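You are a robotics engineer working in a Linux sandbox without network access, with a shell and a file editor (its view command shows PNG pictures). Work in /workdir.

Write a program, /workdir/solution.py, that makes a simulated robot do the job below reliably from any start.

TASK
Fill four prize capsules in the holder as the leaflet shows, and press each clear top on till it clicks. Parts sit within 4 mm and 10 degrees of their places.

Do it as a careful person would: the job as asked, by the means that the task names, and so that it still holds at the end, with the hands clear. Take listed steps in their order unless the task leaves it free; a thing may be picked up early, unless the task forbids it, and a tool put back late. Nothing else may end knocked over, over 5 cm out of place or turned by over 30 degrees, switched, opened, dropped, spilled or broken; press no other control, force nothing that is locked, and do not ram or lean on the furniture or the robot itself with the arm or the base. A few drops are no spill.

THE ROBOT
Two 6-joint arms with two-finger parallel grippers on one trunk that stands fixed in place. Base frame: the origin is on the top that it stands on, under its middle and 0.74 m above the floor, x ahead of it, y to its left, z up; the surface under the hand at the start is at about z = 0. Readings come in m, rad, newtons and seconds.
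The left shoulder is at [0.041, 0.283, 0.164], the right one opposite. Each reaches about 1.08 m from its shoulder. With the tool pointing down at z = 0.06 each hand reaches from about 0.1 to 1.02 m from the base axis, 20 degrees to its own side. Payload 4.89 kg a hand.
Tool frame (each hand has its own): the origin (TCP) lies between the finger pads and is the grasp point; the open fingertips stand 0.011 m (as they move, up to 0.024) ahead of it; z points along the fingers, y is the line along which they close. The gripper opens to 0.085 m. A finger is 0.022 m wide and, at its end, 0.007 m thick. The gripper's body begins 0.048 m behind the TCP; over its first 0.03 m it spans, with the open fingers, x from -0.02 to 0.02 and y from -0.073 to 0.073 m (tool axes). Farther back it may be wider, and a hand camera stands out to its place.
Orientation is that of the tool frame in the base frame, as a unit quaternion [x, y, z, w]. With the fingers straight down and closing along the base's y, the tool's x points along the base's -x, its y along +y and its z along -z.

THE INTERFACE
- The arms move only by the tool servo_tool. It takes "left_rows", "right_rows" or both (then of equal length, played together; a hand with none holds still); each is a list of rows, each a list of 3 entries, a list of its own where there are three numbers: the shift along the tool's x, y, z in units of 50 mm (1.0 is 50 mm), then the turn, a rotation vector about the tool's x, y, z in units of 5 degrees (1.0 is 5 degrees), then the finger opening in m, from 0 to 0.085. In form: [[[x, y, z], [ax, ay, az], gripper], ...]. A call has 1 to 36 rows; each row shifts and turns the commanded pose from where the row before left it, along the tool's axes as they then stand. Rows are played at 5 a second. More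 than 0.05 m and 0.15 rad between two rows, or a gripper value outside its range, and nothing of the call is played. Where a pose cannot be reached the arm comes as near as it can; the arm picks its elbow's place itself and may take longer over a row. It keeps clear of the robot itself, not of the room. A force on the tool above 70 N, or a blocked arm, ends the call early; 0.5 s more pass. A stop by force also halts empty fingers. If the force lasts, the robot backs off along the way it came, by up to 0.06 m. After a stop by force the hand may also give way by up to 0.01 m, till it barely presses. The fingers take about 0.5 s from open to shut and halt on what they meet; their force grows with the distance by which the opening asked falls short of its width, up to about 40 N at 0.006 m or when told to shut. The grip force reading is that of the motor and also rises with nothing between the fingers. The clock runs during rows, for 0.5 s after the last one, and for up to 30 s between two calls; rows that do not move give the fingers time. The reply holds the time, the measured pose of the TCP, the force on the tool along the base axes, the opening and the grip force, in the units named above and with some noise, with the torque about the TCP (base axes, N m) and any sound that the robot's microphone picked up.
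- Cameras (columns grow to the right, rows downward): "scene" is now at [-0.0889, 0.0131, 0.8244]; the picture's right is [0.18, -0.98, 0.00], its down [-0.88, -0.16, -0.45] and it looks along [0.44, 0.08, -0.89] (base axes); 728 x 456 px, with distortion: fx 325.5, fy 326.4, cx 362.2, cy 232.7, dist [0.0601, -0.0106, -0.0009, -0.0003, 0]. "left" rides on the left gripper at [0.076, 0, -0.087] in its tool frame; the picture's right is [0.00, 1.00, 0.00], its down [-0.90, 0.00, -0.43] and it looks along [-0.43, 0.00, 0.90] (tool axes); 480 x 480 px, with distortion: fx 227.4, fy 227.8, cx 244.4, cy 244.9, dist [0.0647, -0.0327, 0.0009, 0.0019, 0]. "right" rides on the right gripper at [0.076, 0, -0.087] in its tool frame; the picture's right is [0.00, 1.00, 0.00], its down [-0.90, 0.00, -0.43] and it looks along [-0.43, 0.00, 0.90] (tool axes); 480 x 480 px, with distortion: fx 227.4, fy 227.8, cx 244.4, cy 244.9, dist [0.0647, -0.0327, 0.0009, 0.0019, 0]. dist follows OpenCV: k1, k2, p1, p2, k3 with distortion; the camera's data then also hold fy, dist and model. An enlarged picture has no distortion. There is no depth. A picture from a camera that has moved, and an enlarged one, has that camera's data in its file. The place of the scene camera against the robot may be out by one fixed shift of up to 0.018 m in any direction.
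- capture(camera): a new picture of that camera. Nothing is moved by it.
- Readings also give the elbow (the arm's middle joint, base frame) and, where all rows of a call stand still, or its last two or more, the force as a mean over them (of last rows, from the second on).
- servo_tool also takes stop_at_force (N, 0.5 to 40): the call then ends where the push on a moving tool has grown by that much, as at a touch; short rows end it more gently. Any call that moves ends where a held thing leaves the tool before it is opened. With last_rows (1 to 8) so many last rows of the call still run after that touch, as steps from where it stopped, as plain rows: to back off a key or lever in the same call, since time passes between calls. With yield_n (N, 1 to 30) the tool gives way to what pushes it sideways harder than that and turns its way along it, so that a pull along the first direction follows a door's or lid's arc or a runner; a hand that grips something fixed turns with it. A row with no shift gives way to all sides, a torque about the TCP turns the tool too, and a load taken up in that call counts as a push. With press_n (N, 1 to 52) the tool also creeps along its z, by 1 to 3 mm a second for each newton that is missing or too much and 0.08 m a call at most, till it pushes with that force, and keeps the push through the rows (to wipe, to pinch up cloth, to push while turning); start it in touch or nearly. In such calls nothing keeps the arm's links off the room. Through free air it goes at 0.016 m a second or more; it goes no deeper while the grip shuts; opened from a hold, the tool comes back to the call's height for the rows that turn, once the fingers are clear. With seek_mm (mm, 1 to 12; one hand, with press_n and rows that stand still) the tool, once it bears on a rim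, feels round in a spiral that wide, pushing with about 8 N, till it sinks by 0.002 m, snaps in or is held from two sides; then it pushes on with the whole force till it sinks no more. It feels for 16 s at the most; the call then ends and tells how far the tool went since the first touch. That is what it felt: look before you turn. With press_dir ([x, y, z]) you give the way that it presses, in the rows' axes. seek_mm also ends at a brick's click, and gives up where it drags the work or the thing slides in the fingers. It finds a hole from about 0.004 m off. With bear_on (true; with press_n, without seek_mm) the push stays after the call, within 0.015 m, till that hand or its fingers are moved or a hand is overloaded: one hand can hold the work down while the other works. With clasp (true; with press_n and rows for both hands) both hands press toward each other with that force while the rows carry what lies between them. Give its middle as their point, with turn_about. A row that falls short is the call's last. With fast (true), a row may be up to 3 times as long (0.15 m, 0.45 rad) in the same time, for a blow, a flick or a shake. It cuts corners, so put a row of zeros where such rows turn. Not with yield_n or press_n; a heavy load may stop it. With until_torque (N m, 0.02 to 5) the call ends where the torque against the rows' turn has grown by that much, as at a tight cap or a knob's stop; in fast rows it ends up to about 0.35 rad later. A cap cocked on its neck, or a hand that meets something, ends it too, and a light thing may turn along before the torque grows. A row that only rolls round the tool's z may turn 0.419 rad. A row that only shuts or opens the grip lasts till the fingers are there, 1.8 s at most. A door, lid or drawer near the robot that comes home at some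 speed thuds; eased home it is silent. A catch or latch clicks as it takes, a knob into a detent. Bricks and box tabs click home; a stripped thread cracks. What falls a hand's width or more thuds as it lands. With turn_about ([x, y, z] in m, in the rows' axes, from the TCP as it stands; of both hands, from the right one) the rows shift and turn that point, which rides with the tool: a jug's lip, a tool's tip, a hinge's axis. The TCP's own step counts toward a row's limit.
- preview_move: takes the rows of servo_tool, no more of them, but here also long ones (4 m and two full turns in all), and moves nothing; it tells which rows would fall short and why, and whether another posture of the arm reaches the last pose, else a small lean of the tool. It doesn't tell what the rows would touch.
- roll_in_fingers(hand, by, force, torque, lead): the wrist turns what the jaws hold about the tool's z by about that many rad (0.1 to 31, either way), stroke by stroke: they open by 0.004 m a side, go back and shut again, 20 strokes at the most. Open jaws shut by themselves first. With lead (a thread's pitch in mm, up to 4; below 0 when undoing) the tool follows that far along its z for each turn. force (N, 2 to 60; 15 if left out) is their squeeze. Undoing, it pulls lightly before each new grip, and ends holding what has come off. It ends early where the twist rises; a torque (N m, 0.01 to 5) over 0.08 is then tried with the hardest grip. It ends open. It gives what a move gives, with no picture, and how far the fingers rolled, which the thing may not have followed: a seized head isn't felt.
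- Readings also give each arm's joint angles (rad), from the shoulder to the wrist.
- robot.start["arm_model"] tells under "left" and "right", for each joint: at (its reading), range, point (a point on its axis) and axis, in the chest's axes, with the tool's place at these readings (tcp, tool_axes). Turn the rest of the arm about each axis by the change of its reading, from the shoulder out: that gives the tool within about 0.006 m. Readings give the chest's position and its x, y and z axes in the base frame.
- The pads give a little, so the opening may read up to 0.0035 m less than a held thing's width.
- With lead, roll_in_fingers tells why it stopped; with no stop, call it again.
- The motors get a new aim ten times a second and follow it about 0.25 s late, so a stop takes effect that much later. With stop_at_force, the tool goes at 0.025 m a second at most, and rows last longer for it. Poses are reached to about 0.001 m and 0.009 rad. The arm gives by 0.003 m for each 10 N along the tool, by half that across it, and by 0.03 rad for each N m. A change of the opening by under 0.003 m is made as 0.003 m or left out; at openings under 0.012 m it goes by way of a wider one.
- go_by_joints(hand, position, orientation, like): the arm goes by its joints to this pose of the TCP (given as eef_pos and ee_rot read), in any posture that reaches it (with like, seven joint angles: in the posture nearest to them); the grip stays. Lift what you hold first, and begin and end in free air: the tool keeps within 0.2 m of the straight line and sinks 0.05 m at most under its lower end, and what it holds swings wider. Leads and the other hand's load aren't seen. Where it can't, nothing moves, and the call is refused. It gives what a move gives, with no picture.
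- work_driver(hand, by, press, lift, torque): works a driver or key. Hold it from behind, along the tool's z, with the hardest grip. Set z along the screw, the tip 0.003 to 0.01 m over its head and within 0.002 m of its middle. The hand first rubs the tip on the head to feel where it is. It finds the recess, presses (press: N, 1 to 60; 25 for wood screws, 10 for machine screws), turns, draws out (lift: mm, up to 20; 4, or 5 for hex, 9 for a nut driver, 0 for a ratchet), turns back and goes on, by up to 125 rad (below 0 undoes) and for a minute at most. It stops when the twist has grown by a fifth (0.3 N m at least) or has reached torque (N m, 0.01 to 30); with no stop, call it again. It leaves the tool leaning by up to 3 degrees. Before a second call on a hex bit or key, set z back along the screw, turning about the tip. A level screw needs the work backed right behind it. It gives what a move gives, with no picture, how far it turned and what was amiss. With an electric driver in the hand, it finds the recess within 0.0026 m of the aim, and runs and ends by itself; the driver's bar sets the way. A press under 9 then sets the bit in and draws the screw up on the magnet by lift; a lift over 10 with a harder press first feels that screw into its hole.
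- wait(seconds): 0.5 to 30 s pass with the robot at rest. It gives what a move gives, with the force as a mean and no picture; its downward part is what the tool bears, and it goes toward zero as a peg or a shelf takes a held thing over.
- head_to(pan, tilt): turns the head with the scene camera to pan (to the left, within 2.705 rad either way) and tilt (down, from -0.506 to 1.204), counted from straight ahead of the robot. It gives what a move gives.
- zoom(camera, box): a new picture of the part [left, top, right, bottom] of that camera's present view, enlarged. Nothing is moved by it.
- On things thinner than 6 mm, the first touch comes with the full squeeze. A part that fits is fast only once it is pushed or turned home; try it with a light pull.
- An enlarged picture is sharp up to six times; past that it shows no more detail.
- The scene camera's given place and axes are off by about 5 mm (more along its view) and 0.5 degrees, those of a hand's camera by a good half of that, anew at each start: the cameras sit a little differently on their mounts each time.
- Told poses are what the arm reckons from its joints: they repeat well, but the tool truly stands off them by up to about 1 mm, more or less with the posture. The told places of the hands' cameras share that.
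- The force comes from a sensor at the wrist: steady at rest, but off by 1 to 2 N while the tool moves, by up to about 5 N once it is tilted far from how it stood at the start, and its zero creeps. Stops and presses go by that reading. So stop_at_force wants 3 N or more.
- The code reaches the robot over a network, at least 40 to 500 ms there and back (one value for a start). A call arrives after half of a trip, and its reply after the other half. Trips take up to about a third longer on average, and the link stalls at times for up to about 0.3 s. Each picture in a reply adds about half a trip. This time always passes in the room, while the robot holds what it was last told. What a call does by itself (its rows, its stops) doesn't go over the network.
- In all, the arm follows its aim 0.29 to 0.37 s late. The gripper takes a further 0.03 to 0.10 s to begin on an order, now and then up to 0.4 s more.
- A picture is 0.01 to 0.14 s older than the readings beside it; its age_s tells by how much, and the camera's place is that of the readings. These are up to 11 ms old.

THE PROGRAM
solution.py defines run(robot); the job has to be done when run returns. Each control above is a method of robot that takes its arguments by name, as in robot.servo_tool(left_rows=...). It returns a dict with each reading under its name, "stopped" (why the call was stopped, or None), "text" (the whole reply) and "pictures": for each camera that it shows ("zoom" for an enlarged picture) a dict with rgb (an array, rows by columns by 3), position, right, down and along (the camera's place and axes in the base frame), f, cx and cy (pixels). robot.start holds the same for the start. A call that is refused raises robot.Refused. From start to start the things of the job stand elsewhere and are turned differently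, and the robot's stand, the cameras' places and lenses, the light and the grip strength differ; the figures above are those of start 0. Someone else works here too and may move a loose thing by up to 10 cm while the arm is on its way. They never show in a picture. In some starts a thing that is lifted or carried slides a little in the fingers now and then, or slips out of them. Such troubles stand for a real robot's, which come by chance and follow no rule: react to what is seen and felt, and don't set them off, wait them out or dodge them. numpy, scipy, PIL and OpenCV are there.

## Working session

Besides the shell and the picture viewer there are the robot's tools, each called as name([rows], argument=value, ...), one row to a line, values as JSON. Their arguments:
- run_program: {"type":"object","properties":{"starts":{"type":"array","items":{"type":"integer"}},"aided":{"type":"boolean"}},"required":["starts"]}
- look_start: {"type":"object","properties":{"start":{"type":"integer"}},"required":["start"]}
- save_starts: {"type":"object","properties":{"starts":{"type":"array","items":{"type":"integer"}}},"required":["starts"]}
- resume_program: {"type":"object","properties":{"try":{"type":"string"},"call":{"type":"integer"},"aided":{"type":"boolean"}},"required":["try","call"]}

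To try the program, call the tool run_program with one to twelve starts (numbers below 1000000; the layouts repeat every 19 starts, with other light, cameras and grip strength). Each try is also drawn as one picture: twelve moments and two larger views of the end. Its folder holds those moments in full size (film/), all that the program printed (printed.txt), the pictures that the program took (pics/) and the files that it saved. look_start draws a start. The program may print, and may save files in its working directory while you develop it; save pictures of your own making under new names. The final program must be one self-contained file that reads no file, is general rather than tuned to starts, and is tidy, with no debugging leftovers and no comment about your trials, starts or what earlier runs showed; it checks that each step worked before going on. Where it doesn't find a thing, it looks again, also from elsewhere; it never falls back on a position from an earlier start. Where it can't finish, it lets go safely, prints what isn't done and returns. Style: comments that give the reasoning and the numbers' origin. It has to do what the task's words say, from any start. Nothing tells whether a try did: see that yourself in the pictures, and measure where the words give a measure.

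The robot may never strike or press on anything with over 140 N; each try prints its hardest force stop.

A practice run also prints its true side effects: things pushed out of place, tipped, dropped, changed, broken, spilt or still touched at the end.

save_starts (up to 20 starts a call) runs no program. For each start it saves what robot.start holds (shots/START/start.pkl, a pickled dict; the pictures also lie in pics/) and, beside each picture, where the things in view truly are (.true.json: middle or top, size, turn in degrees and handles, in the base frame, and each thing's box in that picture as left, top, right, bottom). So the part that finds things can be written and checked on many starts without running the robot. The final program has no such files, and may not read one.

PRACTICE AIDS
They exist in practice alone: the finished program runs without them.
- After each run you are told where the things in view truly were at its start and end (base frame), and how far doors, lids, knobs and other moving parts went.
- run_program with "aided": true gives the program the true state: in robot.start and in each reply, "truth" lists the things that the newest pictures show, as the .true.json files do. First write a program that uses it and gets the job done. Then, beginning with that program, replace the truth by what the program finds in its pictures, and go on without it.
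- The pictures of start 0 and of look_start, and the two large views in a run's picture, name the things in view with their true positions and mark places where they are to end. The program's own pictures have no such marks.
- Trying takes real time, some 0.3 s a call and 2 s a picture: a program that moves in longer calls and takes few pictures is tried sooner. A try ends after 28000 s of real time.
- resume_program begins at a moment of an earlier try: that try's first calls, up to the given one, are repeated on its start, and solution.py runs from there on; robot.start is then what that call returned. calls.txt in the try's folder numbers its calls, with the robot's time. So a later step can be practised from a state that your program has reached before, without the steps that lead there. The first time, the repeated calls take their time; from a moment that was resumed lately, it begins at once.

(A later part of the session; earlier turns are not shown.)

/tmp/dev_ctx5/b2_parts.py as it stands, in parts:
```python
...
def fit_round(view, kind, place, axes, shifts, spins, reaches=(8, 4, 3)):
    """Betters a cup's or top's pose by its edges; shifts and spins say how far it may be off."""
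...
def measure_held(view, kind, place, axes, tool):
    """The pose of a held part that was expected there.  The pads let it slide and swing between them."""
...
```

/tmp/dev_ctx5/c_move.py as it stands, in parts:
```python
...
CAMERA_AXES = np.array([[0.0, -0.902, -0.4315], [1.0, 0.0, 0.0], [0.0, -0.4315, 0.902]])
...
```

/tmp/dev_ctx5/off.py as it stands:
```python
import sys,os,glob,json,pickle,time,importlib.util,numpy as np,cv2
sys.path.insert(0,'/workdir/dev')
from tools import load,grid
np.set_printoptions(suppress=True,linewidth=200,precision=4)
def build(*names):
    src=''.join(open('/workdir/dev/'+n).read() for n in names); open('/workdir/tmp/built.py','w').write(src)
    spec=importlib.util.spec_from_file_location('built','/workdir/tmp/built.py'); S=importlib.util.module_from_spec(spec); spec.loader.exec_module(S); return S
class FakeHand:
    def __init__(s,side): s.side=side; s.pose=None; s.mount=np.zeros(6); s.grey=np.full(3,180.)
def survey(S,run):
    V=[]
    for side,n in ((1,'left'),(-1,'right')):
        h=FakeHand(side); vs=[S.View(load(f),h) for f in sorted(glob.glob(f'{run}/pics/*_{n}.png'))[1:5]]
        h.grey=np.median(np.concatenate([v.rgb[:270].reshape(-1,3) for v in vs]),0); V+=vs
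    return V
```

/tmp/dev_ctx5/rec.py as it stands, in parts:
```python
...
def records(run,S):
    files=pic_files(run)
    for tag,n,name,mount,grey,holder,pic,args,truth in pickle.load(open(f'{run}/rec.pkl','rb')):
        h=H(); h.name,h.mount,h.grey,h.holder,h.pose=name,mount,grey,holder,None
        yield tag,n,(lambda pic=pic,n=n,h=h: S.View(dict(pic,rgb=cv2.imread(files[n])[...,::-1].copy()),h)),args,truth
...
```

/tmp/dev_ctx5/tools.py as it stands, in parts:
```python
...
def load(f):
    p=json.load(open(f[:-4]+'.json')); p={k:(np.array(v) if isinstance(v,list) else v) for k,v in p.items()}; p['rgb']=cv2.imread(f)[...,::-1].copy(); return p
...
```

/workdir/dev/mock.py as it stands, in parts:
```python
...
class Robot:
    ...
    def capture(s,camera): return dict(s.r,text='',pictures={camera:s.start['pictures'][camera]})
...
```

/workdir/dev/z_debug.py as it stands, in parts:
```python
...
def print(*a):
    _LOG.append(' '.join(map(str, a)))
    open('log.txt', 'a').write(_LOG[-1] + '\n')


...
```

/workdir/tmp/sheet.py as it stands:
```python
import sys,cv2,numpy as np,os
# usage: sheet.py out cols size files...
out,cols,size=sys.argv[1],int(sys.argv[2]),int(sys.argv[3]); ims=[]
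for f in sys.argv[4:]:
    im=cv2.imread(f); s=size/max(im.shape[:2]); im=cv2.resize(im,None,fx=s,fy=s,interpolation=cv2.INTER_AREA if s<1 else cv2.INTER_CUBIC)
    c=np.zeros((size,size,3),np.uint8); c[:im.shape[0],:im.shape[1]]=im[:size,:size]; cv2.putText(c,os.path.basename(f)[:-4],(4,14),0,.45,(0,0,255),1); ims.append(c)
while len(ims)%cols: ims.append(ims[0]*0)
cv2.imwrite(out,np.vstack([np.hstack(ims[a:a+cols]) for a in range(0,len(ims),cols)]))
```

run_program(starts=[4,13,14,15,16,17,18,43,45,38], aided=true)

```text
start 4: the program ran to its end; ended at 621 s after 436 calls; force stops 0; side effects: none; picture: runs/028_start4/film.png
truly, at the start (base frame, m): capsule cup middle [0.183, 0.156, 0.014], turned -159.0 degrees; dice prize middle [0.421, -0.012, 0.009], turned 134.0 degrees; capsule cup middle [0.297, 0.431, 0.014], turned 140.0 degrees; heart prize middle [0.1, -0.168, 0.008], turned -133.0 degrees; capsule cup middle [0.186, 0.029, 0.014], turned 117.0 degrees; flower prize middle [0.399, 0.117, 0.008], turned 49.0 degrees; capsule cup middle [0.237, 0.304, 0.014], turned 70.0 degrees; star prize middle [0.395, 0.055, 0.008], turned -27.0 degrees; capsule top middle [0.351, -0.234, 0.014], turned 142.0 degrees; capsule top middle [0.216, -0.187, 0.014], turned -23.0 degrees; capsule top middle [0.397, -0.107, 0.014], turned 122.0 degrees; capsule top middle [0.191, -0.075, 0.014], turned 153.0 degrees; twine reel middle [0.62, 0.58, 0.03], turned 180.0 degrees; leaflet middle [0.57, 0.105, 0.133], turned -86.0 degrees; twine reel middle [0.62, -0.38, 0.03], turned -100.0 degrees; twine reel middle [0.61, 0.69, 0.03], turned -140.0 degrees
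truly, at the end (base frame, m): capsule cup middle [0.248, 0.142, 0.022], turned -159.0 degrees; dice prize middle [0.248, 0.143, 0.021], turned -90.0 degrees; capsule cup middle [0.248, 0.058, 0.022], turned 144.0 degrees; heart prize middle [0.249, 0.057, 0.02], turned -88.0 degrees; capsule cup middle [0.332, 0.141, 0.022], turned 116.0 degrees; flower prize middle [0.334, 0.142, 0.02], turned -89.0 degrees; capsule cup middle [0.332, 0.058, 0.022], turned 60.0 degrees; star prize middle [0.333, 0.057, 0.02], turned -89.0 degrees; capsule top middle [0.248, 0.142, 0.044], turned 142.0 degrees; capsule top middle [0.248, 0.058, 0.044], turned -23.0 degrees; capsule top middle [0.332, 0.058, 0.044], turned 123.0 degrees; capsule top middle [0.332, 0.141, 0.044], turned 150.0 degrees; case cover middle [0.392, 0.788, 0.058], turned -90.0 degrees; drip board middle [0.251, 0.81, 0.003], turned -90.0 degrees; large flower middle [0.19, -0.89, 0.018], turned -39.0 degrees; twine reel middle [0.62, 0.58, 0.03], turned 180.0 degrees
All four capsules are filled and closed.

start 13: the program ran to its end; ended at 649 s after 414 calls; force stops 0; side effects: none; picture: runs/028_start13/film.png
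truly, at the start (base frame, m): capsule cup middle [0.422, 0.245, 0.014], turned 154.0 degrees; dice prize middle [0.348, 0.39, 0.009], turned 9.0 degrees; capsule cup middle [0.218, 0.439, 0.014], turned 86.0 degrees; heart prize middle [0.463, -0.206, 0.008], turned 16.0 degrees; capsule cup middle [0.418, 0.14, 0.014], turned -82.0 degrees; flower prize middle [0.44, 0.44, 0.008], turned -9.0 degrees; capsule cup middle [0.133, 0.28, 0.014], turned 84.0 degrees; star prize middle [0.178, 0.179, 0.008], turned -74.0 degrees; capsule top middle [0.144, -0.071, 0.014], turned -132.0 degrees; capsule top middle [0.218, -0.23, 0.014], turned 60.0 degrees; capsule top middle [0.405, -0.021, 0.014], turned 8.0 degrees; capsule top middle [0.113, 0.064, 0.014], turned -81.0 degrees; leaflet middle [0.583, 0.094, 0.133], turned -90.0 degrees; twine reel middle [0.62, -0.38, 0.03], turned -100.0 degrees; twine reel middle [0.62, 0.58, 0.03], turned 180.0 degrees
truly, at the end (base frame, m): capsule cup middle [0.249, 0.143, 0.022], turned 152.0 degrees; dice prize middle [0.249, 0.142, 0.021], turned -92.0 degrees; capsule cup middle [0.248, 0.057, 0.022], turned 26.0 degrees; heart prize middle [0.247, 0.059, 0.02], turned -91.0 degrees; capsule cup middle [0.332, 0.141, 0.022], turned -82.0 degrees; flower prize middle [0.332, 0.141, 0.02], turned -90.0 degrees; capsule cup middle [0.332, 0.058, 0.022], turned 86.0 degrees; star prize middle [0.332, 0.058, 0.02], turned -88.0 degrees; capsule top middle [0.248, 0.057, 0.044], turned -132.0 degrees; capsule top middle [0.249, 0.143, 0.044], turned 60.0 degrees; capsule top middle [0.332, 0.058, 0.044], turned 8.0 degrees; capsule top middle [0.332, 0.141, 0.044], turned -80.0 degrees; case cover middle [0.392, 0.788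, 0.058], turned -90.0 degrees; drip board middle [0.251, 0.81, 0.003], turned -90.0 degrees; twine reel middle [0.62, 0.58, 0.03], turned 180.0 degrees; twine reel middle [0.61, 0.69, 0.03], turned -140.0 degrees
All four capsules are filled and closed.

start 14: the program ran to its end; ended at 721 s after 481 calls; force stops 0; side effects: none; picture: runs/028_start14/film.png
truly, at the start (base frame, m): capsule cup middle [0.228, -0.165, 0.014], turned 164.0 degrees; dice prize middle [0.288, 0.309, 0.009], turned 101.0 degrees; capsule cup middle [0.142, 0.292, 0.014], turned -2.0 degrees; heart prize middle [0.408, 0.002, 0.008], turned 173.0 degrees; capsule cup middle [0.403, 0.166, 0.014], turned -75.0 degrees; flower prize middle [0.234, 0.163, 0.008], turned -167.0 degrees; capsule cup middle [0.466, 0.287, 0.014], turned -47.0 degrees; capsule top middle [0.135, -0.054, 0.014], turned -34.0 degrees; capsule top middle [0.377, -0.111, 0.014], turned 145.0 degrees; capsule top middle [0.341, -0.232, 0.014], turned 22.0 degrees; capsule top middle [0.43, -0.35, 0.014], turned 122.0 degrees; leaflet middle [0.591, -0.002, 0.133], turned -90.0 degrees; twine reel middle [0.62, 0.48, 0.03], turned 180.0 degrees; twine reel middle [0.62, -0.48, 0.03], turned -100.0 degrees; twine reel middle [0.61, 0.59, 0.03], turned -140.0 degrees
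truly, at the end (base frame, m): capsule cup middle [0.248, 0.042, 0.022], turned 165.0 degrees; dice prize middle [0.248, 0.042, 0.021], turned -90.0 degrees; capsule cup middle [0.248, -0.042, 0.022], turned -27.0 degrees; heart prize middle [0.243, -0.042, 0.02], turned -95.0 degrees; capsule cup middle [0.332, 0.042, 0.022], turned -76.0 degrees; flower prize middle [0.333, 0.042, 0.02], turned -90.0 degrees; capsule cup middle [0.332, -0.042, 0.022], turned -47.0 degrees; star prize middle [0.332, -0.043, 0.02], turned -90.0 degrees; capsule top middle [0.332, 0.042, 0.044], turned -34.0 degrees; capsule top middle [0.332, -0.042, 0.044], turned 145.0 degrees; capsule top middle [0.248, -0.042, 0.044], turned 22.0 degrees; capsule top middle [0.248, 0.042, 0.044], turned 122.0 degrees; case cover middle [0.392, 0.688, 0.058], turned -90.0 degrees; drip board middle [0.251, 0.71, 0.003], turned -90.0 degrees; twine reel middle [0.61, 0.59, 0.03], turned -140.0 degrees
All four capsules are filled and closed.

start 15: the program ran to its end; ended at 852 s after 524 calls; force stops 0; side effects: none; picture: runs/028_start15/film.png
truly, at the start (base frame, m): capsule cup middle [0.278, 0.195, 0.014], turned 25.0 degrees; dice prize middle [0.409, -0.025, 0.009], turned -41.0 degrees; capsule cup middle [0.052, 0.1, 0.014], turned 180.0 degrees; heart prize middle [0.253, -0.393, 0.008], turned 87.0 degrees; capsule cup middle [0.371, 0.269, 0.014], turned 40.0 degrees; flower prize middle [0.279, 0.048, 0.008], turned -152.0 degrees; capsule cup middle [0.1, 0.254, 0.014], turned -147.0 degrees; star prize middle [0.426, -0.374, 0.008], turned 69.0 degrees; capsule top middle [0.173, -0.2, 0.014], turned -152.0 degrees; capsule top middle [0.123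, -0.112, 0.014], turned 106.0 degrees; capsule top middle [0.289, -0.295, 0.014], turned -127.0 degrees; capsule top middle [0.368, -0.134, 0.014], turned 14.0 degrees; leaflet middle [0.534, -0.05, 0.133], turned -90.0 degrees; twine reel middle [0.57, -0.53, 0.03], turned -100.0 degrees; twine reel middle [0.57, 0.43, 0.03], turned 180.0 degrees
truly, at the end (base frame, m): capsule cup middle [0.198, -0.008, 0.022], turned 26.0 degrees; dice prize middle [0.198, -0.008, 0.021], turned -90.0 degrees; capsule cup middle [0.198, -0.092, 0.022], turned -158.0 degrees; heart prize middle [0.198, -0.091, 0.02], turned -90.0 degrees; capsule cup middle [0.282, -0.008, 0.022], turned 37.0 degrees; flower prize middle [0.283, -0.009, 0.02], turned -90.0 degrees; capsule cup middle [0.282, -0.092, 0.022], turned -138.0 degrees; star prize middle [0.284, -0.092, 0.02], turned -89.0 degrees; capsule top middle [0.198, -0.092, 0.044], turned -151.0 degrees; capsule top middle [0.282, -0.008, 0.044], turned 105.0 degrees; capsule top middle [0.198, -0.008, 0.044], turned -127.0 degrees; capsule top middle [0.282, -0.092, 0.044], turned 14.0 degrees; case cover middle [0.342, 0.638, 0.058], turned -90.0 degrees; twine reel middle [0.57, -0.53, 0.03], turned -100.0 degrees; twine reel middle [0.57, 0.43, 0.03], turned 180.0 degrees; taper insert middle [0.325, 0.9, 0.008], turned -90.0 degrees
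All four capsules are filled and closed.

start 16: the program ran to its end; ended at 783 s after 524 calls; force stops 0; side effects: none; picture: runs/028_start16/film.png
truly, at the start (base frame, m): capsule cup middle [0.31, 0.29, 0.014], turned 133.0 degrees; dice prize middle [0.305, 0.033, 0.009], turned 4.0 degrees; capsule cup middle [0.414, 0.062, 0.014], turned -64.0 degrees; heart prize middle [0.365, -0.217, 0.008], turned 8.0 degrees; capsule cup middle [0.197, 0.141, 0.014], turned 157.0 degrees; flower prize middle [0.296, 0.216, 0.008], turned 71.0 degrees; capsule cup middle [0.106, 0.004, 0.014], turned -172.0 degrees; capsule top middle [0.403, -0.134, 0.014], turned -52.0 degrees; capsule top middle [0.258, -0.215, 0.014], turned -120.0 degrees; capsule top middle [0.356, -0.47, 0.014], turned 167.0 degrees; capsule top middle [0.116, -0.273, 0.014], turned 171.0 degrees; twine reel middle [0.62, -0.58, 0.03], turned -100.0 degrees; leaflet middle [0.585, -0.116, 0.133], turned -89.0 degrees; twine reel middle [0.62, 0.38, 0.03], turned -180.0 degrees
truly, at the end (base frame, m): capsule cup middle [0.248, -0.058, 0.022], turned 133.0 degrees; dice prize middle [0.248, -0.058, 0.021], turned -90.0 degrees; capsule cup middle [0.249, -0.142, 0.022], turned -55.0 degrees; heart prize middle [0.248, -0.141, 0.02], turned -91.0 degrees; capsule cup middle [0.333, -0.058, 0.022], turned 156.0 degrees; flower prize middle [0.334, -0.058, 0.02], turned -91.0 degrees; capsule cup middle [0.332, -0.142, 0.022], turned -172.0 degrees; star prize middle [0.333, -0.142, 0.02], turned -89.0 degrees; capsule top middle [0.332, -0.142, 0.044], turned -53.0 degrees; capsule top middle [0.333, -0.058, 0.044], turned -120.0 degrees; capsule top middle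 [0.248, -0.058, 0.044], turned 167.0 degrees; capsule top middle [0.249, -0.142, 0.044], turned -179.0 degrees; case cover middle [0.392, 0.588, 0.058], turned -90.0 degrees; drip board middle [0.251, 0.61, 0.003], turned -90.0 degrees; taper case middle [0.257, 0.85, 0.007], turned -90.0 degrees; taper insert middle [0.375, 0.85, 0.008], turned -90.0 degrees
All four capsules are filled and closed.

start 17: the program ran to its end; ended at 815 s after 569 calls; force stops 0; side effects: none; picture: runs/028_start17/film.png
truly, at the start (base frame, m): capsule cup middle [0.149, 0.22, 0.014], turned -150.0 degrees; dice prize middle [0.407, 0.32, 0.009], turned 14.0 degrees; capsule cup middle [0.285, 0.215, 0.014], turned 95.0 degrees; heart prize middle [0.215, -0.036, 0.008], turned -130.0 degrees; capsule cup middle [0.368, 0.22, 0.014], turned 156.0 degrees; flower prize middle [0.422, 0.125, 0.008], turned -23.0 degrees; star prize middle [0.389, -0.063, 0.008], turned 77.0 degrees; capsule top middle [0.092, -0.019, 0.014], turned -21.0 degrees; capsule top middle [0.114, -0.131, 0.014], turned 37.0 degrees; capsule top middle [0.321, -0.021, 0.014], turned 179.0 degrees; capsule top middle [0.404, -0.164, 0.014], turned -154.0 degrees; leaflet middle [0.582, 0.084, 0.133], turned -90.0 degrees; twine reel middle [0.62, 0.58, 0.03], turned -180.0 degrees; twine reel middle [0.61, 0.69, 0.03], turned -140.0 degrees; case cover middle [0.392, 0.788, 0.058], turned -90.0 degrees
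truly, at the end (base frame, m): capsule cup middle [0.249, 0.142, 0.022], turned -150.0 degrees; dice prize middle [0.25, 0.143, 0.021], turned -90.0 degrees; capsule cup middle [0.248, 0.058, 0.022], turned 95.0 degrees; heart prize middle [0.248, 0.058, 0.02], turned 88.0 degrees; capsule cup middle [0.332, 0.142, 0.022], turned 158.0 degrees; flower prize middle [0.335, 0.143, 0.02], turned -91.0 degrees; capsule cup middle [0.332, 0.058, 0.022], turned 26.0 degrees; star prize middle [0.334, 0.059, 0.02], turned -90.0 degrees; capsule top middle [0.332, 0.142, 0.044], turned -22.0 degrees; capsule top middle [0.248, 0.058, 0.044], turned 37.0 degrees; capsule top middle [0.332, 0.058, 0.044], turned 179.0 degrees; capsule top middle [0.249, 0.142, 0.044], turned -155.0 degrees; case cover middle [0.392, 0.788, 0.058], turned -90.0 degrees; large flower middle [0.19, -0.89, 0.018], turned -39.0 degrees; twine reel middle [0.62, 0.58, 0.03], turned -180.0 degrees; large flower middle [0.11, -0.85, 0.018], turned -90.0 degrees
All four capsules are filled and closed.

start 18: the program ran to its end; ended at 848 s after 483 calls; force stops 0; side effects: none; picture: runs/028_start18/film.png
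truly, at the start (base frame, m): capsule cup middle [0.144, 0.022, 0.014], turned -95.0 degrees; capsule cup middle [0.361, 0.165, 0.014], turned 156.0 degrees; heart prize middle [0.119, -0.076, 0.008], turned -27.0 degrees; capsule cup middle [0.423, 0.059, 0.014], turned -163.0 degrees; flower prize middle [0.293, 0.351, 0.008], turned -129.0 degrees; capsule cup middle [0.46, 0.361, 0.014], turned -99.0 degrees; star prize middle [0.357, -0.303, 0.008], turned 60.0 degrees; capsule top middle [0.274, -0.355, 0.014], turned 43.0 degrees; capsule top middle [0.151, -0.215, 0.014], turned -135.0 degrees; capsule top middle [0.405, -0.107, 0.014], turned -137.0 degrees; capsule top middle [0.226, -0.069, 0.014], turned 16.0 degrees; leaflet middle [0.581, 0.053, 0.133], turned -91.0 degrees; twine reel middle [0.62, 0.53, 0.03], turned 180.0 degrees; twine reel middle [0.62, -0.43, 0.03], turned -100.0 degrees
truly, at the end (base frame, m): capsule cup middle [0.247, 0.092, 0.022], turned -95.0 degrees; dice prize middle [0.247, 0.091, 0.021], turned -89.0 degrees; capsule cup middle [0.248, 0.008, 0.022], turned 163.0 degrees; heart prize middle [0.248, 0.007, 0.02], turned -90.0 degrees; capsule cup middle [0.332, 0.092, 0.022], turned -163.0 degrees; flower prize middle [0.334, 0.091, 0.02], turned -90.0 degrees; capsule cup middle [0.332, 0.008, 0.022], turned -100.0 degrees; star prize middle [0.335, 0.007, 0.02], turned 91.0 degrees; capsule top middle [0.247, 0.092, 0.044], turned 53.0 degrees; capsule top middle [0.248, 0.008, 0.044], turned -135.0 degrees; capsule top middle [0.332, 0.092, 0.044], turned -137.0 degrees; capsule top middle [0.332, 0.008, 0.044], turned 16.0 degrees; case cover middle [0.392, 0.738, 0.058], turned -90.0 degrees; drip board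 middle [0.251, 0.76, 0.003], turned -90.0 degrees; twine reel middle [0.61, 0.64, 0.03], turned -140.0 degrees; twine reel middle [0.62, 0.53, 0.03], turned 180.0 degrees
All four capsules are filled and closed.

start 43: the program ran to its end; ended at 926 s after 471 calls; force stops 0; side effects: none; picture: runs/028_start43/film.png
truly, at the start (base frame, m): capsule cup middle [0.221, 0.322, 0.014], turned 162.0 degrees; dice prize middle [0.316, 0.298, 0.009], turned 26.0 degrees; heart prize middle [0.417, -0.049, 0.008], turned 54.0 degrees; capsule cup middle [0.434, 0.183, 0.014], turned 110.0 degrees; flower prize middle [0.319, 0.209, 0.008], turned 0.0 degrees; star prize middle [0.347, -0.044, 0.008], turned 86.0 degrees; capsule top middle [0.296, -0.141, 0.014], turned 21.0 degrees; capsule top middle [0.252, 0.192, 0.014], turned -105.0 degrees; capsule top middle [0.462, -0.25, 0.014], turned -139.0 degrees; leaflet middle [0.584, 0.05, 0.133], turned -90.0 degrees; twine reel middle [0.62, 0.53, 0.03], turned -180.0 degrees; twine reel middle [0.62, -0.43, 0.03], turned -100.0 degrees
truly, at the end (base frame, m): capsule cup middle [0.248, 0.092, 0.022], turned 163.0 degrees; dice prize middle [0.249, 0.092, 0.021], turned -90.0 degrees; capsule cup middle [0.248, 0.008, 0.022], turned 157.0 degrees; heart prize middle [0.248, 0.007, 0.02], turned -92.0 degrees; capsule cup middle [0.332, 0.092, 0.022], turned 108.0 degrees; flower prize middle [0.333, 0.091, 0.02], turned -89.0 degrees; capsule top middle [0.332, 0.007, 0.044], turned 21.0 degrees; capsule top middle [0.248, 0.008, 0.044], turned 177.0 degrees; capsule top middle [0.332, 0.092, 0.044], turned -105.0 degrees; capsule top middle [0.248, 0.092, 0.044], turned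 -139.0 degrees; case cover middle [0.392, 0.738, 0.058], turned -90.0 degrees; twine reel middle [0.61, 0.64, 0.03], turned -140.0 degrees; twine reel middle [0.62, 0.53, 0.03], turned -180.0 degrees
All four capsules are filled and closed.

start 45: the program ran to its end; ended at 661 s after 455 calls; force stops 0; side effects: none; picture: runs/028_start45/film.png
truly, at the start (base frame, m): capsule cup middle [0.378, 0.124, 0.014], turned 148.0 degrees; dice prize middle [0.159, 0.094, 0.009], turned 150.0 degrees; capsule cup middle [0.218, 0.058, 0.014], turned 102.0 degrees; heart prize middle [0.42, -0.243, 0.008], turned -51.0 degrees; capsule cup middle [0.163, -0.203, 0.014], turned 6.0 degrees; flower prize middle [0.198, -0.026, 0.008], turned 19.0 degrees; capsule cup middle [0.256, 0.276, 0.014], turned -87.0 degrees; capsule top middle [0.294, -0.287, 0.014], turned 80.0 degrees; capsule top middle [0.19, -0.291, 0.014], turned 175.0 degrees; capsule top middle [0.422, -0.003, 0.014], turned -148.0 degrees; capsule top middle [0.275, -0.422, 0.014], turned -141.0 degrees; leaflet middle [0.586, -0.156, 0.133], turned -91.0 degrees; twine reel middle [0.62, -0.58, 0.03], turned -100.0 degrees; twine reel middle [0.62, 0.38, 0.03], turned -180.0 degrees
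truly, at the end (base frame, m): capsule cup middle [0.249, -0.058, 0.022], turned 149.0 degrees; dice prize middle [0.248, -0.059, 0.021], turned -89.0 degrees; capsule cup middle [0.248, -0.142, 0.022], turned 94.0 degrees; heart prize middle [0.248, -0.142, 0.02], turned -95.0 degrees; capsule cup middle [0.332, -0.058, 0.022], turned 7.0 degrees; flower prize middle [0.335, -0.059, 0.02], turned -90.0 degrees; capsule cup middle [0.333, -0.142, 0.022], turned -89.0 degrees; star prize middle [0.335, -0.142, 0.02], turned -92.0 degrees; capsule top middle [0.333, -0.142, 0.044], turned 80.0 degrees; capsule top middle [0.248, -0.142, 0.044], turned 175.0 degrees; capsule top middle [0.332, -0.058, 0.044], turned -148.0 degrees; capsule top middle [0.249, -0.058, 0.044], turned -85.0 degrees; case cover middle [0.392, 0.588, 0.058], turned -90.0 degrees; drip board middle [0.251, 0.61, 0.003], turned -90.0 degrees; taper insert middle [0.375, 0.85, 0.008], turned -90.0 degrees; twine reel middle [0.62, -0.58, 0.03], turned -100.0 degrees
All four capsules are filled and closed.

start 38: the program ran to its end; ended at 657 s after 412 calls; force stops 0; side effects: none; picture: runs/028_start38/film.png
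truly, at the start (base frame, m): capsule cup middle [0.014, 0.16, 0.014], turned 38.0 degrees; dice prize middle [0.258, 0.254, 0.009], turned 103.0 degrees; capsule cup middle [0.251, 0.148, 0.014], turned -159.0 degrees; heart prize middle [0.346, -0.197, 0.008], turned 144.0 degrees; capsule cup middle [0.326, 0.294, 0.014], turned -175.0 degrees; flower prize middle [0.159, 0.264, 0.008], turned 149.0 degrees; capsule cup middle [0.368, 0.214, 0.014], turned -165.0 degrees; star prize middle [0.296, -0.173, 0.008], turned 168.0 degrees; capsule top middle [0.363, 0.094, 0.014], turned 176.0 degrees; capsule top middle [0.149, -0.266, 0.014], turned -32.0 degrees; capsule top middle [0.216, -0.165, 0.014], turned 127.0 degrees; capsule top middle [0.285, -0.274, 0.014], turned 176.0 degrees; leaflet middle [0.525, 0.01, 0.133], turned -91.0 degrees; twine reel middle [0.57, -0.48, 0.03], turned -100.0 degrees; twine reel middle [0.57, 0.48, 0.03], turned 180.0 degrees
truly, at the end (base frame, m): capsule cup middle [0.198, 0.042, 0.022], turned 35.0 degrees; dice prize middle [0.198, 0.042, 0.021], turned -90.0 degrees; capsule cup middle [0.198, -0.042, 0.022], turned -168.0 degrees; heart prize middle [0.198, -0.041, 0.02], turned -91.0 degrees; capsule cup middle [0.283, 0.042, 0.022], turned -176.0 degrees; flower prize middle [0.282, 0.042, 0.02], turned -91.0 degrees; capsule cup middle [0.282, -0.042, 0.022], turned -165.0 degrees; star prize middle [0.283, -0.042, 0.02], turned -92.0 degrees; capsule top middle [0.283, 0.042, 0.044], turned 176.0 degrees; capsule top middle [0.198, -0.042, 0.044], turned -41.0 degrees; capsule top middle [0.282, -0.042, 0.044], turned 127.0 degrees; capsule top middle [0.198, 0.042, 0.044], turned 157.0 degrees; case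 cover middle [0.342, 0.688, 0.058], turned -90.0 degrees; twine reel middle [0.56, 0.59, 0.03], turned -140.0 degrees; twine reel middle [0.57, 0.48, 0.03], turned 180.0 degrees; twine reel middle [0.57, -0.48, 0.03], turned -100.0 degrees
All four capsules are filled and closed.
```

```bash
cd /workdir && python3 tmp/s1.py 028
```

```text
== 028_start4 [436 621s] end h194 s0.5 q.91  2 | d239 s0.6 q.91  1 | s274 s1.0 q.88  1 | f306 s0.7 q.70  2
   354 yellow: the top is not where it was seen
== 028_start13 [414 649s] end h196 s0.8 q.90  1 | d228 s0.8 q.90  1 | s261 s0.4 q.74  1 | f291 s0.4 q.73  1
== 028_start14 [481 721s] end h191 s0.5 q.86  2 | d238 s0.9 q.87  1 | s311 s0.4 q.87  1 | f352 s0.6 q.79  1
   159 heart: the fingers missed the heart
   279 star: the right hand cannot get to [ 0.33 -0.05  0.09 -2.36  0.55]
   326 flower: the flower is not where it was seen
== 028_start15 [524 852s] end h279 s0.4 q.83  2 | d322 s0.7 q.88  1 | s355 s0.5 q.90  1 | f391 s0.6 q.80  2
   84 green: the part slipped out of the fingers
   138 blue: the part slipped out of the fingers
   230 heart: the fingers missed the heart
   245 heart: the fingers missed the heart
== 028_start16 [524 782s] end h172 s0.6 q.91  2 | d214 s0.3 q.88  1 | s260 s0.2 q.89  1 | f295 s0.6 q.75  1
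== 028_start17 [569 815s] end h298 s0.7 q.93 0/180 2 | d343 s0.6 q.90  1 | s376 s0.5 q.91  2 | f416 s0.6 q.81  2
   185 heart: the part slipped out of the fingers
   250 heart: the fingers missed the heart
   537 pink: the part slipped out of the fingers
== 028_start18 [483 847s] end h157 s0.7 q.83  2 | d217 s0.7 q.89  1 | s303 s0.2 q.91 0/180 1 | f341 s0.3 q.81  1
   243 star: the part slipped out of the fingers
== 028_start38 [412 657s] end h175 s0.3 q.85  1 | d211 s0.4 q.89  1 | s247 s1.2 q.90  0 | f288 s1.2 q.82  1
   143 heart: the fingers missed the heart
== 028_start43 [471 925s] end h213 s0.7 q.81  2 | d262 s0.5 q.86  1 | s301 s0.3 q.90  1 | f337 s0.4 q.81  1
   95 yellow: the yellow is not where it was seen
   236 die: the die is not where it was seen
== 028_start45 [455 661s] end h193 s0.9 q.91  1 | d226 s0.4 q.91  1 | s277 s0.3 q.87  1 | f312 s0.6 q.71  1
```

```bash
cd /workdir && grep -vE "TEXT|servo" runs/028_start14/log.txt | awk -F'[][ ]' '($2>=150 && $2<=215) || /^heart/ {print}' | cut -c1-190; grep -E "top|blue|servo|TEXT" runs/028_start14/log.txt | awk -F'[][ ]' '$2>=365' | cut -c1-200 | head -50; for s in 15 17 38; do grep -B3 "missed the heart" runs/028_start$s/log.txt | cut -c1-150; done
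```

```text
[153 230s]  cup pink [-0.3, 0.5] err [0.1, -0.1, 0.0] tilt 0/0
[156 233s]  lie heart r [0.408, 0.001, 0.008] q 0.94 err [-0.3, -0.6, 0.0] yaw 1 tilt 0/0
[159 235s]  lie heart r [0.408, 0.002, 0.008] q 0.95 err [0.1, -0.4, 0.0] yaw 1 tilt 0/0
[159 235s] pick heart right [0.419, 0.007, 0.034, 0.645, 0.0]
heart: the fingers missed the heart
[163 243s] RECOVER [0.42, 0.007, 0.034, 0.645, 0.0] 
[168 248s] note 1 top(0.43,-0.35)1.1 top(0.14,-0.05)1.1 top(0.34,-0.23)1.1 star(0.15,-0.33)1.0 die(0.29,0.31)1.0 flower(0.23,0.16)0.8 top(0.38,-0.11)1.1 heart(0.39,-0.01)1.0
[171 251s]  lie heart r [0.396, -0.011, 0.008] q 0.95 err [0.4, -0.3, 0.0] yaw 0 tilt 0/0
[174 253s]  lie heart r [0.396, -0.011, 0.008] q 0.95 err [0.4, 0.1, 0.0] yaw -0 tilt 0/0
[174 253s] pick heart right [0.404, -0.001, 0.034, 0.695, 0.0]
[180 264s]  held heart q 0.96 moved [0.6, -0.1, 0.1] err [-0.1, -0.5, -0.2] yaw 0 tilt 1/0 | exp err [0.3, -0.1, -0.1] yaw -0 tilt 0/0 gap 0.0213 20.1
[183 270s]  held heart q 0.92 moved [-0.3, 0.5, -0.0] err [1.1, -0.2, -0.5] yaw -10 tilt 32/31 | exp err [0.7, 0.2, -0.7] yaw -10 tilt 32/31 gap 0.0213 19.4
[186 275s]  put short 0.5 [-0.2, 0.3, 0.3] [0.251, -0.038, 0.058, -2.01, -0.55]
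[191 281s]  lie heart r [0.246, -0.047, 0.019] q 0.86 err [0.7, 1.0, -0.0] yaw -1 tilt 0/0
[191 281s]  cup blue [0.8, 0.6] err [1.2, -0.0, 0.0] tilt 0/0
[191 281s]  nudge [-2.7, -4.4] -23
[203 297s]  lie heart r [0.247, -0.043, 0.019] q 0.87 err [0.7, -0.0, -0.0] yaw 1 tilt 0/0
[203 297s]  cup blue [0.4, 0.6] err [0.8, -0.0, 0.0] tilt 0/0
[203 297s]  nudge [-1.7, -0.4] -2
[215 311s]  lie heart r [0.249, -0.043, 0.019] q 0.88 err [0.9, 0.3, -0.0] yaw 2 tilt 0/0
[215 311s]  cup blue [0.6, 0.4] err [1.0, -0.2, 0.0] tilt 0/0
[365 540s]  lie top l [0.377, -0.111, 0.014] q 0.66 err [-0.4, 0.5, 0.0] tilt 0/0
[368 542s]  lie top l [0.376, -0.11, 0.014] q 0.76 err [-0.9, 0.8, 0.0] tilt 0/0
[368 542s] pick top left [0.376, -0.11, 0.023, 1.571, -0.0]
[374 553s]  held top q 0.50 moved [0.7, 0.2, -1.3] err [-0.1, 0.0, 1.4] tilt 0/0 | exp err [0.1, 0.7, 0.2] tilt 0/0 gap 0.0504 20.5
[386 575s]  lie top r [0.406, -0.158, 0.014] q 0.76 err [1.5, -0.7, 0.0] tilt 0/0
[386 575s] pick top right [0.406, -0.158, 0.023, 0.0, 0.0]
[392 585s]  held top q 0.68 moved [1.7, -0.1, -1.3] err [-0.5, -1.0, 1.6] tilt 2/0 | exp err [1.3, -0.9, 0.3] tilt 0/0 gap 0.0504 20.2
[395 588s]  held top q 0.73 moved [0.5, -0.1, -0.2] err [-0.7, -0.3, 1.0] tilt 2/0 | exp err [-0.2, -0.2, 0.8] tilt 1/0 gap 0.0504 20.7
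[405 602s]   servo {'press_n': 15}  [0.3317, -0.0427, 0.0806] [-3.1, 0.1, 14.9]
[405 602s]   TEXT heard: snap
[409 607s]  lie top r [0.136, -0.054, 0.014] q 0.71 err [1.3, 0.0, 0.0] tilt 0/0
[409 607s] pick top right [0.136, -0.054, 0.023, 0.175, 0.0]
[415 617s]  held top q 0.68 moved [1.8, -0.1, -1.4] err [-0.7, -0.6, 1.4] tilt 1/0 | exp err [1.1, -0.2, 0.0] tilt 0/0 gap 0.0507 20.5
[418 623s]  held top q 0.72 moved [0.0, 0.1, 0.4] err [-0.6, -0.5, 1.2] tilt 2/0 | exp err [-0.6, -0.6, 1.5] tilt 1/0 gap 0.0507 20.2
[428 638s]   servo {'press_n': 15}  [0.3336, 0.0417, 0.0819] [-1.4, -1.3, 14.2]
[429 640s]   servo {'press_n': 30}  [0.3333, 0.0419, 0.0808] [-3.4, -4.5, 31.2]
[429 640s]   TEXT heard: snap
[433 645s]  lie top r [0.343, -0.232, 0.014] q 0.74 err [1.8, 0.1, 0.0] tilt 0/0
[433 645s] pick top right [0.343, -0.232, 0.023, 0.175, 0.0]
[439 655s]  held top q 0.70 moved [2.0, -0.2, -0.9] err [0.0, -0.7, 1.1] tilt 1/0 | exp err [1.9, -0.2, 0.2] tilt 0/0 gap 0.0499 17.2
[442 658s]  held top q 0.83 moved [0.7, 0.1, -1.1] err [-1.2, -0.9, 2.3] tilt 4/0 | exp err [-0.5, -0.9, 1.2] tilt 1/0 gap 0.0499 16.6
[452 672s]   servo {'press_n': 15}  [0.2499, -0.0412, 0.0818] [-1.5, -2.1, 15.5]
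[453 674s]   servo {'press_n': 30}  [0.2501, -0.0415, 0.0805] [-5.1, -4.5, 29.4]
[453 674s]   TEXT heard: snap
[457 679s]  lie top r [0.431, -0.35, 0.013] q 0.75 err [1.2, 0.2, -0.0] tilt 0/0
[457 679s] pick top right [0.431, -0.35, 0.023, 0.175, 0.0]
[465 693s]  held top q 0.70 moved [1.5, -0.1, -0.9] err [0.1, -0.9, 0.9] tilt 1/0 | exp err [1.5, -0.6, 0.0] tilt 0/0 gap 0.0507 20.3
[468 699s]  held top q 0.82 moved [0.9, 0.2, -1.3] err [-0.8, 0.1, 2.5] tilt 3/0 | exp err [0.1, 0.1, 1.2] tilt 1/0 gap 0.0507 20.8
[478 713s]   servo {'press_n': 15}  [0.2487, 0.0417, 0.0806] [-3.0, -3.6, 15.4]
[478 713s]   TEXT heard: snap
[225 385s]  put short 0.9 [-0.1, 0.0, 0.9] [0.271, -0.195, 0.028, 2.618, 0.4]
[230 393s]  lie heart r [0.28, -0.2, 0.008] q 0.94 err [0.4, -0.0, 0.0] yaw -0 tilt 0/0
[230 393s] pick heart right [0.281, -0.188, 0.034, 1.779, 0.0]
heart: the fingers missed the heart
--
[242 412s]  lie heart r [0.286, -0.208, 0.008] q 0.94 err [0.1, 0.7, 0.0] yaw 1 tilt 0/0
[245 417s]  lie heart r [0.286, -0.208, 0.008] q 0.95 err [0.5, 0.8, 0.0] yaw 1 tilt 0/0
[245 417s] pick heart right [0.297, -0.201, 0.034, 0.832, 0.0]
heart: the fingers missed the heart
[243 347s]  put short 1.2 [-0.3, -0.7, 1.0] [0.216, -0.052, 0.026, 0.175, -0.0]
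[250 365s]  lie heart r [0.216, -0.053, 0.01] q 0.95 err [-0.3, -0.5, -0.2] yaw 170 tilt 90/90
[250 365s] pick heart right [0.204, -0.056, 0.03, 0.192, -0.55]
heart: the fingers missed the heart
[140 219s]  lie heart r [0.347, -0.197, 0.008] q 0.96 err [1.1, 0.1, 0.0] yaw -0 tilt 0/0
[143 222s]  lie heart r [0.347, -0.197, 0.008] q 0.95 err [1.3, -0.2, 0.0] yaw -1 tilt 0/0
[143 222s] pick heart right [0.36, -0.199, 0.034, 0.112, 0.0]
heart: the fingers missed the heart
```

```bash
cd /workdir && cat > tmp/tr.py <<'EOF'
import pickle,sys,numpy as np
run,name,n0=sys.argv[1],sys.argv[2],int(sys.argv[3])
prev=None
for x in pickle.load(open(f'/workdir/runs/{run}/rec.pkl','rb')):
    for t in x[-1]:
        if name in t['name'] and x[1]>=n0:
            s=(t['centre'],t['yaw'],t['tilt'])
            if s!=prev: print(x[1],x[0],s)
            prev=s
EOF
python3 tmp/tr.py 028_start14 heart 186; python3 tmp/tr.py 028_start45 heart 186;  python3 tmp/tr.py 026_start12 heart 186; ls runs/028_start14 runs/028_start14/film; sed -n '440,456p' runs/028_start14/calls.txt | cut -c1-200
```

```text
191 lie ([0.245, -0.048, 0.02], -66.0, 0)
203 lie ([0.246, -0.043, 0.02], -89.0, 0)
215 lie ([0.248, -0.043, 0.02], -91.0, 0)
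457 lie ([0.243, -0.042, 0.02], -95.0, 0)
193 lie ([0.243, -0.143, 0.02], -86.0, 0)
203 lie ([0.247, -0.142, 0.02], -91.0, 0)
414 lie ([0.248, -0.142, 0.02], -95.0, 0)
193 lie ([0.243, -0.043, 0.02], -97.0, 0)
205 lie ([0.247, -0.042, 0.02], -85.0, 0)
runs/028_start14:
calls.txt
film
film.png
log.txt
pics
printed.txt
rec.pkl
solution.py

runs/028_start14/film:
00_0s.png
01_29s.png
02_71s.png
03_101s.png
04_127s.png
05_164s.png
06_235s.png
07_292s.png
08_363s.png
09_452s.png
10_623s.png
11_721s.png
440 654.7 s preview_move
441 657.6 s servo_tool
442 657.7 s zoom
443 659.0 s servo_tool
444 660.3 s servo_tool
445 661.6 s servo_tool
446 663.3 s servo_tool
447 665.2 s servo_tool
448 665.2 s preview_move
449 666.5 s servo_tool
450 668.0 s servo_tool
451 669.9 s servo_tool
452 672.0 s servo_tool
453 674.1 s servo_tool
454 676.0 s servo_tool
455 676.4 s preview_move
456 679.3 s servo_tool
```

```bash
cd /workdir && cat > solution.py <<'EOF'
def run(robot):
    r = robot.capture(camera='scene')
    t = r['truth']
    for a in (t['things'] if isinstance(t, dict) else t):
        if abs(a['centre'][0] - 0.248) < 0.02 and abs(a['centre'][1] + 0.042) < 0.02:
            print(a['name'], a['centre'], a['yaw'], a['tilt'])
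EOF
```

```text
(no output)
```

resume_program(try="028_start14", call=452, aided=true)

```text
start 14: the program ran to its end; ended at 672 s after 1 calls; force stops 0; side effects: wj dome is still touched; picture: runs/029_start14/film.png
truly, at the start (base frame, m): capsule cup middle [0.228, -0.165, 0.014], turned 164.0 degrees; dice prize middle [0.288, 0.309, 0.009], turned 101.0 degrees; capsule cup middle [0.142, 0.292, 0.014], turned -2.0 degrees; heart prize middle [0.408, 0.002, 0.008], turned 173.0 degrees; capsule cup middle [0.403, 0.166, 0.014], turned -75.0 degrees; flower prize middle [0.234, 0.163, 0.008], turned -167.0 degrees; capsule cup middle [0.466, 0.287, 0.014], turned -47.0 degrees; capsule top middle [0.135, -0.054, 0.014], turned -34.0 degrees; capsule top middle [0.377, -0.111, 0.014], turned 145.0 degrees; capsule top middle [0.341, -0.232, 0.014], turned 22.0 degrees; capsule top middle [0.43, -0.35, 0.014], turned 122.0 degrees; leaflet middle [0.591, -0.002, 0.133], turned -90.0 degrees; twine reel middle [0.62, 0.48, 0.03], turned 180.0 degrees; twine reel middle [0.62, -0.48, 0.03], turned -100.0 degrees; twine reel middle [0.61, 0.59, 0.03], turned -140.0 degrees
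truly, at the end (base frame, m): capsule cup middle [0.248, 0.042, 0.022], turned 165.0 degrees; dice prize middle [0.248, 0.042, 0.021], turned -90.0 degrees; capsule cup middle [0.248, -0.042, 0.022], turned -27.0 degrees; heart prize middle [0.243, -0.042, 0.019], turned -95.0 degrees; capsule cup middle [0.332, 0.042, 0.022], turned -76.0 degrees; flower prize middle [0.333, 0.042, 0.02], turned -90.0 degrees; capsule cup middle [0.332, -0.042, 0.022], turned -47.0 degrees; capsule top middle [0.332, 0.042, 0.044], turned -34.0 degrees; capsule top middle [0.332, -0.042, 0.044], turned 145.0 degrees; capsule top middle [0.249, -0.041, 0.044], turned 22.0 degrees; case cover middle [0.392, 0.688, 0.058], turned -90.0 degrees; leaflet middle [0.591, -0.002, 0.133], turned -90.0 degrees; drip board middle [0.251, 0.71, 0.003], turned -90.0 degrees; twine reel middle [0.61, 0.59, 0.03], turned -140.0 degrees
capsule cup [0.248, -0.042, 0.022] -27.0 0
heart prize [0.243, -0.042, 0.019] -95.0 0
capsule top [0.249, -0.041, 0.044] 22.0 1
```

resume_program(try="028_start14", call=441, aided=true)

```text
start 14: the program ran to its end; ended at 658 s after 1 calls; force stops 0; side effects: wj dome is still touched; picture: runs/030_start14/film.png
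truly, at the start (base frame, m): capsule cup middle [0.228, -0.165, 0.014], turned 164.0 degrees; dice prize middle [0.288, 0.309, 0.009], turned 101.0 degrees; capsule cup middle [0.142, 0.292, 0.014], turned -2.0 degrees; heart prize middle [0.408, 0.002, 0.008], turned 173.0 degrees; capsule cup middle [0.403, 0.166, 0.014], turned -75.0 degrees; flower prize middle [0.234, 0.163, 0.008], turned -167.0 degrees; capsule cup middle [0.466, 0.287, 0.014], turned -47.0 degrees; capsule top middle [0.135, -0.054, 0.014], turned -34.0 degrees; capsule top middle [0.377, -0.111, 0.014], turned 145.0 degrees; capsule top middle [0.341, -0.232, 0.014], turned 22.0 degrees; capsule top middle [0.43, -0.35, 0.014], turned 122.0 degrees; leaflet middle [0.591, -0.002, 0.133], turned -90.0 degrees; twine reel middle [0.62, 0.48, 0.03], turned 180.0 degrees; twine reel middle [0.62, -0.48, 0.03], turned -100.0 degrees; twine reel middle [0.61, 0.59, 0.03], turned -140.0 degrees
truly, at the end (base frame, m): capsule cup middle [0.248, 0.042, 0.022], turned 165.0 degrees; dice prize middle [0.248, 0.042, 0.021], turned -90.0 degrees; capsule cup middle [0.248, -0.042, 0.022], turned -21.0 degrees; heart prize middle [0.248, -0.043, 0.02], turned -91.0 degrees; capsule cup middle [0.332, 0.042, 0.022], turned -76.0 degrees; flower prize middle [0.333, 0.042, 0.02], turned -90.0 degrees; capsule cup middle [0.332, -0.042, 0.022], turned -47.0 degrees; star prize middle [0.332, -0.043, 0.02], turned -90.0 degrees; capsule top middle [0.332, 0.042, 0.044], turned -34.0 degrees; capsule top middle [0.332, -0.042, 0.044], turned 145.0 degrees; capsule top middle [0.25, -0.041, 0.056], turned 22.0 degrees; case cover middle [0.392, 0.688, 0.058], turned -90.0 degrees; leaflet middle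 [0.591, -0.002, 0.133], turned -90.0 degrees; drip board middle [0.251, 0.71, 0.003], turned -90.0 degrees; twine reel middle [0.61, 0.59, 0.03], turned -140.0 degrees
capsule cup [0.248, -0.042, 0.022] -21.0 0
heart prize [0.248, -0.043, 0.02] -91.0 0
capsule top [0.25, -0.041, 0.056] 22.0 0
```

```bash
cd /workdir && cat tmp/r1.py tmp/t7.py; grep -h "put short" runs/028_*/log.txt | awk '$NF=="0.0]" && ($(NF-2)+0>0.045)' | awk '{print $5}' | sort -n | tr '\n' ' '
```

```text
# replay prize fits of runs: r1.py tag maxcount runs...
import sys; sys.path.insert(0,'/workdir/dev')
from off import *; import rec
S=build('a_head.py','b1_view.py','b2_parts.py')
def diff(kind,r,truth):
    name='cup' if kind in S.RINGS else 'dice' if kind=='die' else kind
    c=[a for a in truth if name in a['name']]
    if not c: return 'no truth'
    t=min(c,key=lambda a:np.linalg.norm(np.array(a['centre'])-r.place)); c=np.array(t['centre']); c[2]=np.mean(t['foot_top_z']); y=np.radians(t['yaw']+90)
    if kind in('star','flower') and t['tilt']<20: c=c-0.0011*S.heading(np.array(y))
    return f"err {np.round((r.place-c)*1e3,1).tolist()} yaw {np.degrees(S.wrapped(S.yaw_of(r.axes)-y,S.MODELS[kind].period or 1e-9)):.0f} tilt {np.degrees(np.arccos(np.clip(r.axes[2,2],-1,1))):.0f}/{t['tilt']}"
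for run in sys.argv[3:]:
    k=0
    for tag,n,view,args,truth in rec.records(run,S):
        if tag=='cup' or args[0] not in S.PRIZES: continue
        t=tag if tag=='held' or args[2]<0.005 else 'in'
        if t!=sys.argv[1]: continue
        t0=time.time(); r=(S.measure if tag=='lie' else S.measure_held)(view(),*args)
        print(n,t,args[0],f'q {r.quality:.2f}',diff(args[0],r,truth),f'{time.time()-t0:.1f}s'); k+=1
        if k>=int(sys.argv[2]): break
import sys; sys.path.insert(0,'/workdir/dev')
from off import *; import rec
S=build('a_head.py','b1_view.py','b2_parts.py')
for run in sys.argv[1:]:
    out=[]
    for tag,n,view,args,truth in rec.records(run,S):
        if tag!='lie' or args[0]!='top': continue
        c=[np.array(a['centre']) for a in truth if 'top' in a['name']]+[np.ones(3)]
        c=min(c,key=lambda p:np.linalg.norm(p-args[1]))
        r=S.measure(view(),*args)
        out.append(f"{r.quality:.2f}:{np.linalg.norm((r.place-c)[:2])*1e3:.1f}{'' if r.axes[2,2]>0 else 'v'}")
    print(run[-7:],' '.join(out))
0.5 0.5 0.6 0.7 2.1 2.8 2.8 2.8 2.9 3.0 3.1 3.1 3.1 3.1 3.1 3.1 3.2 3.3 3.4 3.4 3.5 3.5 3.5 3.6 3.6 3.7 3.8 3.8 3.8 3.8 3.8 3.9 3.9 3.9 3.9 3.9 4.0 4.0 4.1 4.1 
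```

```bash
cd /workdir && cat dev/rec.py && cat > tmp/t9.py <<'EOF'
# bias of round fits in the tool frame
import sys; sys.path.insert(0,'/workdir/dev')
from off import *; import rec
S=build('a_head.py','b1_view.py','b2_parts.py','c_move.py')
def data(runs):
    D=[]
    for run in runs:
        for tag,n,view,args,truth in rec.records(run,S):
            if tag=='cup' or args[0] in S.PRIZES: continue
            c=[a for a in truth if ('top' if args[0]=='top' else 'cup') in a['name']]
            if not c: continue
            t=min(c,key=lambda a:np.linalg.norm(np.array(a['centre'])-args[1])); c=np.array(t['centre']); c[2]=np.mean(t['foot_top_z'])
            if np.linalg.norm(c-args[1])>0.012 or t['tilt']>3: continue
            v=view(); A=v.told_axes@S.CAMERA_AXES.T
            if A[2,2]>-0.99: continue
            D.append((tag,'top' if args[0]=='top' else 'cup',v,args,c,A,run,n))
    return D
if __name__=='__main__':
    D=data([r.split('/')[-1] for r in glob.glob('/workdir/runs/028_*')]); E={}
    for tag,k,v,args,c,A,run,n in D:
        if tag=='lie': r=S.fit_round(v,args[0],c,np.eye(3),0.003*np.eye(3)[:2],S.NONE)
        else: r=S.measure_held(v,*args)
        E.setdefault((tag,k),[]).append(np.r_[(r.place-c)@A*1e3,np.degrees(np.arccos(min(1,r.axes[2,2]))),r.quality])
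    for k,e in E.items(): print(k,len(e),np.mean(e,0).round(2),np.std(e,0).round(2))
EOF
python3 tmp/t9.py
```

```text
"""Helpers to replay the pictures of a run offline."""
import sys,os,glob,re,pickle,numpy as np,cv2
sys.path.insert(0,'/workdir/dev')
def pic_files(run):
    calls=[l.split() for l in open(f'{run}/calls.txt') if l[0].isdigit()]
    ns=[int(c[0]) for c in calls if c[-1]=='zoom']
    fs=glob.glob(f'{run}/pics/*zoom*.png')
    def key(f):
        b=os.path.basename(f); m=re.findall(r'\d+',b); return (int(m[0]),len(b),b)
    fs.sort(key=key)
    assert len(fs)==len(ns),(len(fs),len(ns))
    return dict(zip(ns,fs))
class H: pass
def records(run,S):
    files=pic_files(run)
    for tag,n,name,mount,grey,holder,pic,args,truth in pickle.load(open(f'{run}/rec.pkl','rb')):
        h=H(); h.name,h.mount,h.grey,h.holder,h.pose=name,mount,grey,holder,None
        yield tag,n,(lambda pic=pic,n=n,h=h: S.View(dict(pic,rgb=cv2.imread(files[n])[...,::-1].copy()),h)),args,truth
if __name__=='__main__':
    # rec.py out cols size run:n,n,n run:n,...
    fs=[]
    for a in sys.argv[4:]:
        r,ns=a.split(':'); f=pic_files(glob.glob(f'/workdir/runs/{r}')[0]); fs+=[f[int(n)] for n in ns.split(',')]
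    os.system(f'python3 /workdir/tmp/sheet.py {" ".join(sys.argv[1:4])} {" ".join(fs)}')Traceback (most recent call last):
  File "/workdir/tmp/t9.py", line 19, in <module>
    D=data([r.split('/')[-1] for r in glob.glob('/workdir/runs/028_*')]); E={}
  File "/workdir/tmp/t9.py", line 8, in data
    for tag,n,view,args,truth in rec.records(run,S):
                                 ~~~~~~~~~~~^^^^^^^
  File "/workdir/dev/rec.py", line 15, in records
    files=pic_files(run)
  File "/workdir/dev/rec.py", line 5, in pic_files
    calls=[l.split() for l in open(f'{run}/calls.txt') if l[0].isdigit()]
                              ~~~~^^^^^^^^^^^^^^^^^^^^
FileNotFoundError: [Errno 2] No such file or directory: '028_start14/calls.txt'
```

```bash
cd /workdir && sed -i "s|data(\[r.split('/')\[-1\] for r in glob.glob('/workdir/runs/028_\*')\])|data(glob.glob('/workdir/runs/028_*'))|" tmp/t9.py && python3 tmp/t9.py && python3 dev/rec.py tmp/a.png 4 360 028_start14:433,439,442,468
```

```text
('lie', 'cup') 42 [0.12 0.06 0.   0.   0.5 ] [0.75 0.61 0.   0.   0.09]
('held', 'cup') 82 [-0.09 -0.11  0.9   0.72  0.49] [0.77 0.65 0.79 0.24 0.08]
('lie', 'top') 48 [-0.53  0.04 -0.    0.    0.57] [0.53 0.52 0.   0.   0.12]
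('held', 'top') 82 [ 0.08 -0.16 -1.16  1.81  0.71] [0.84 0.55 0.95 0.85 0.08]
```

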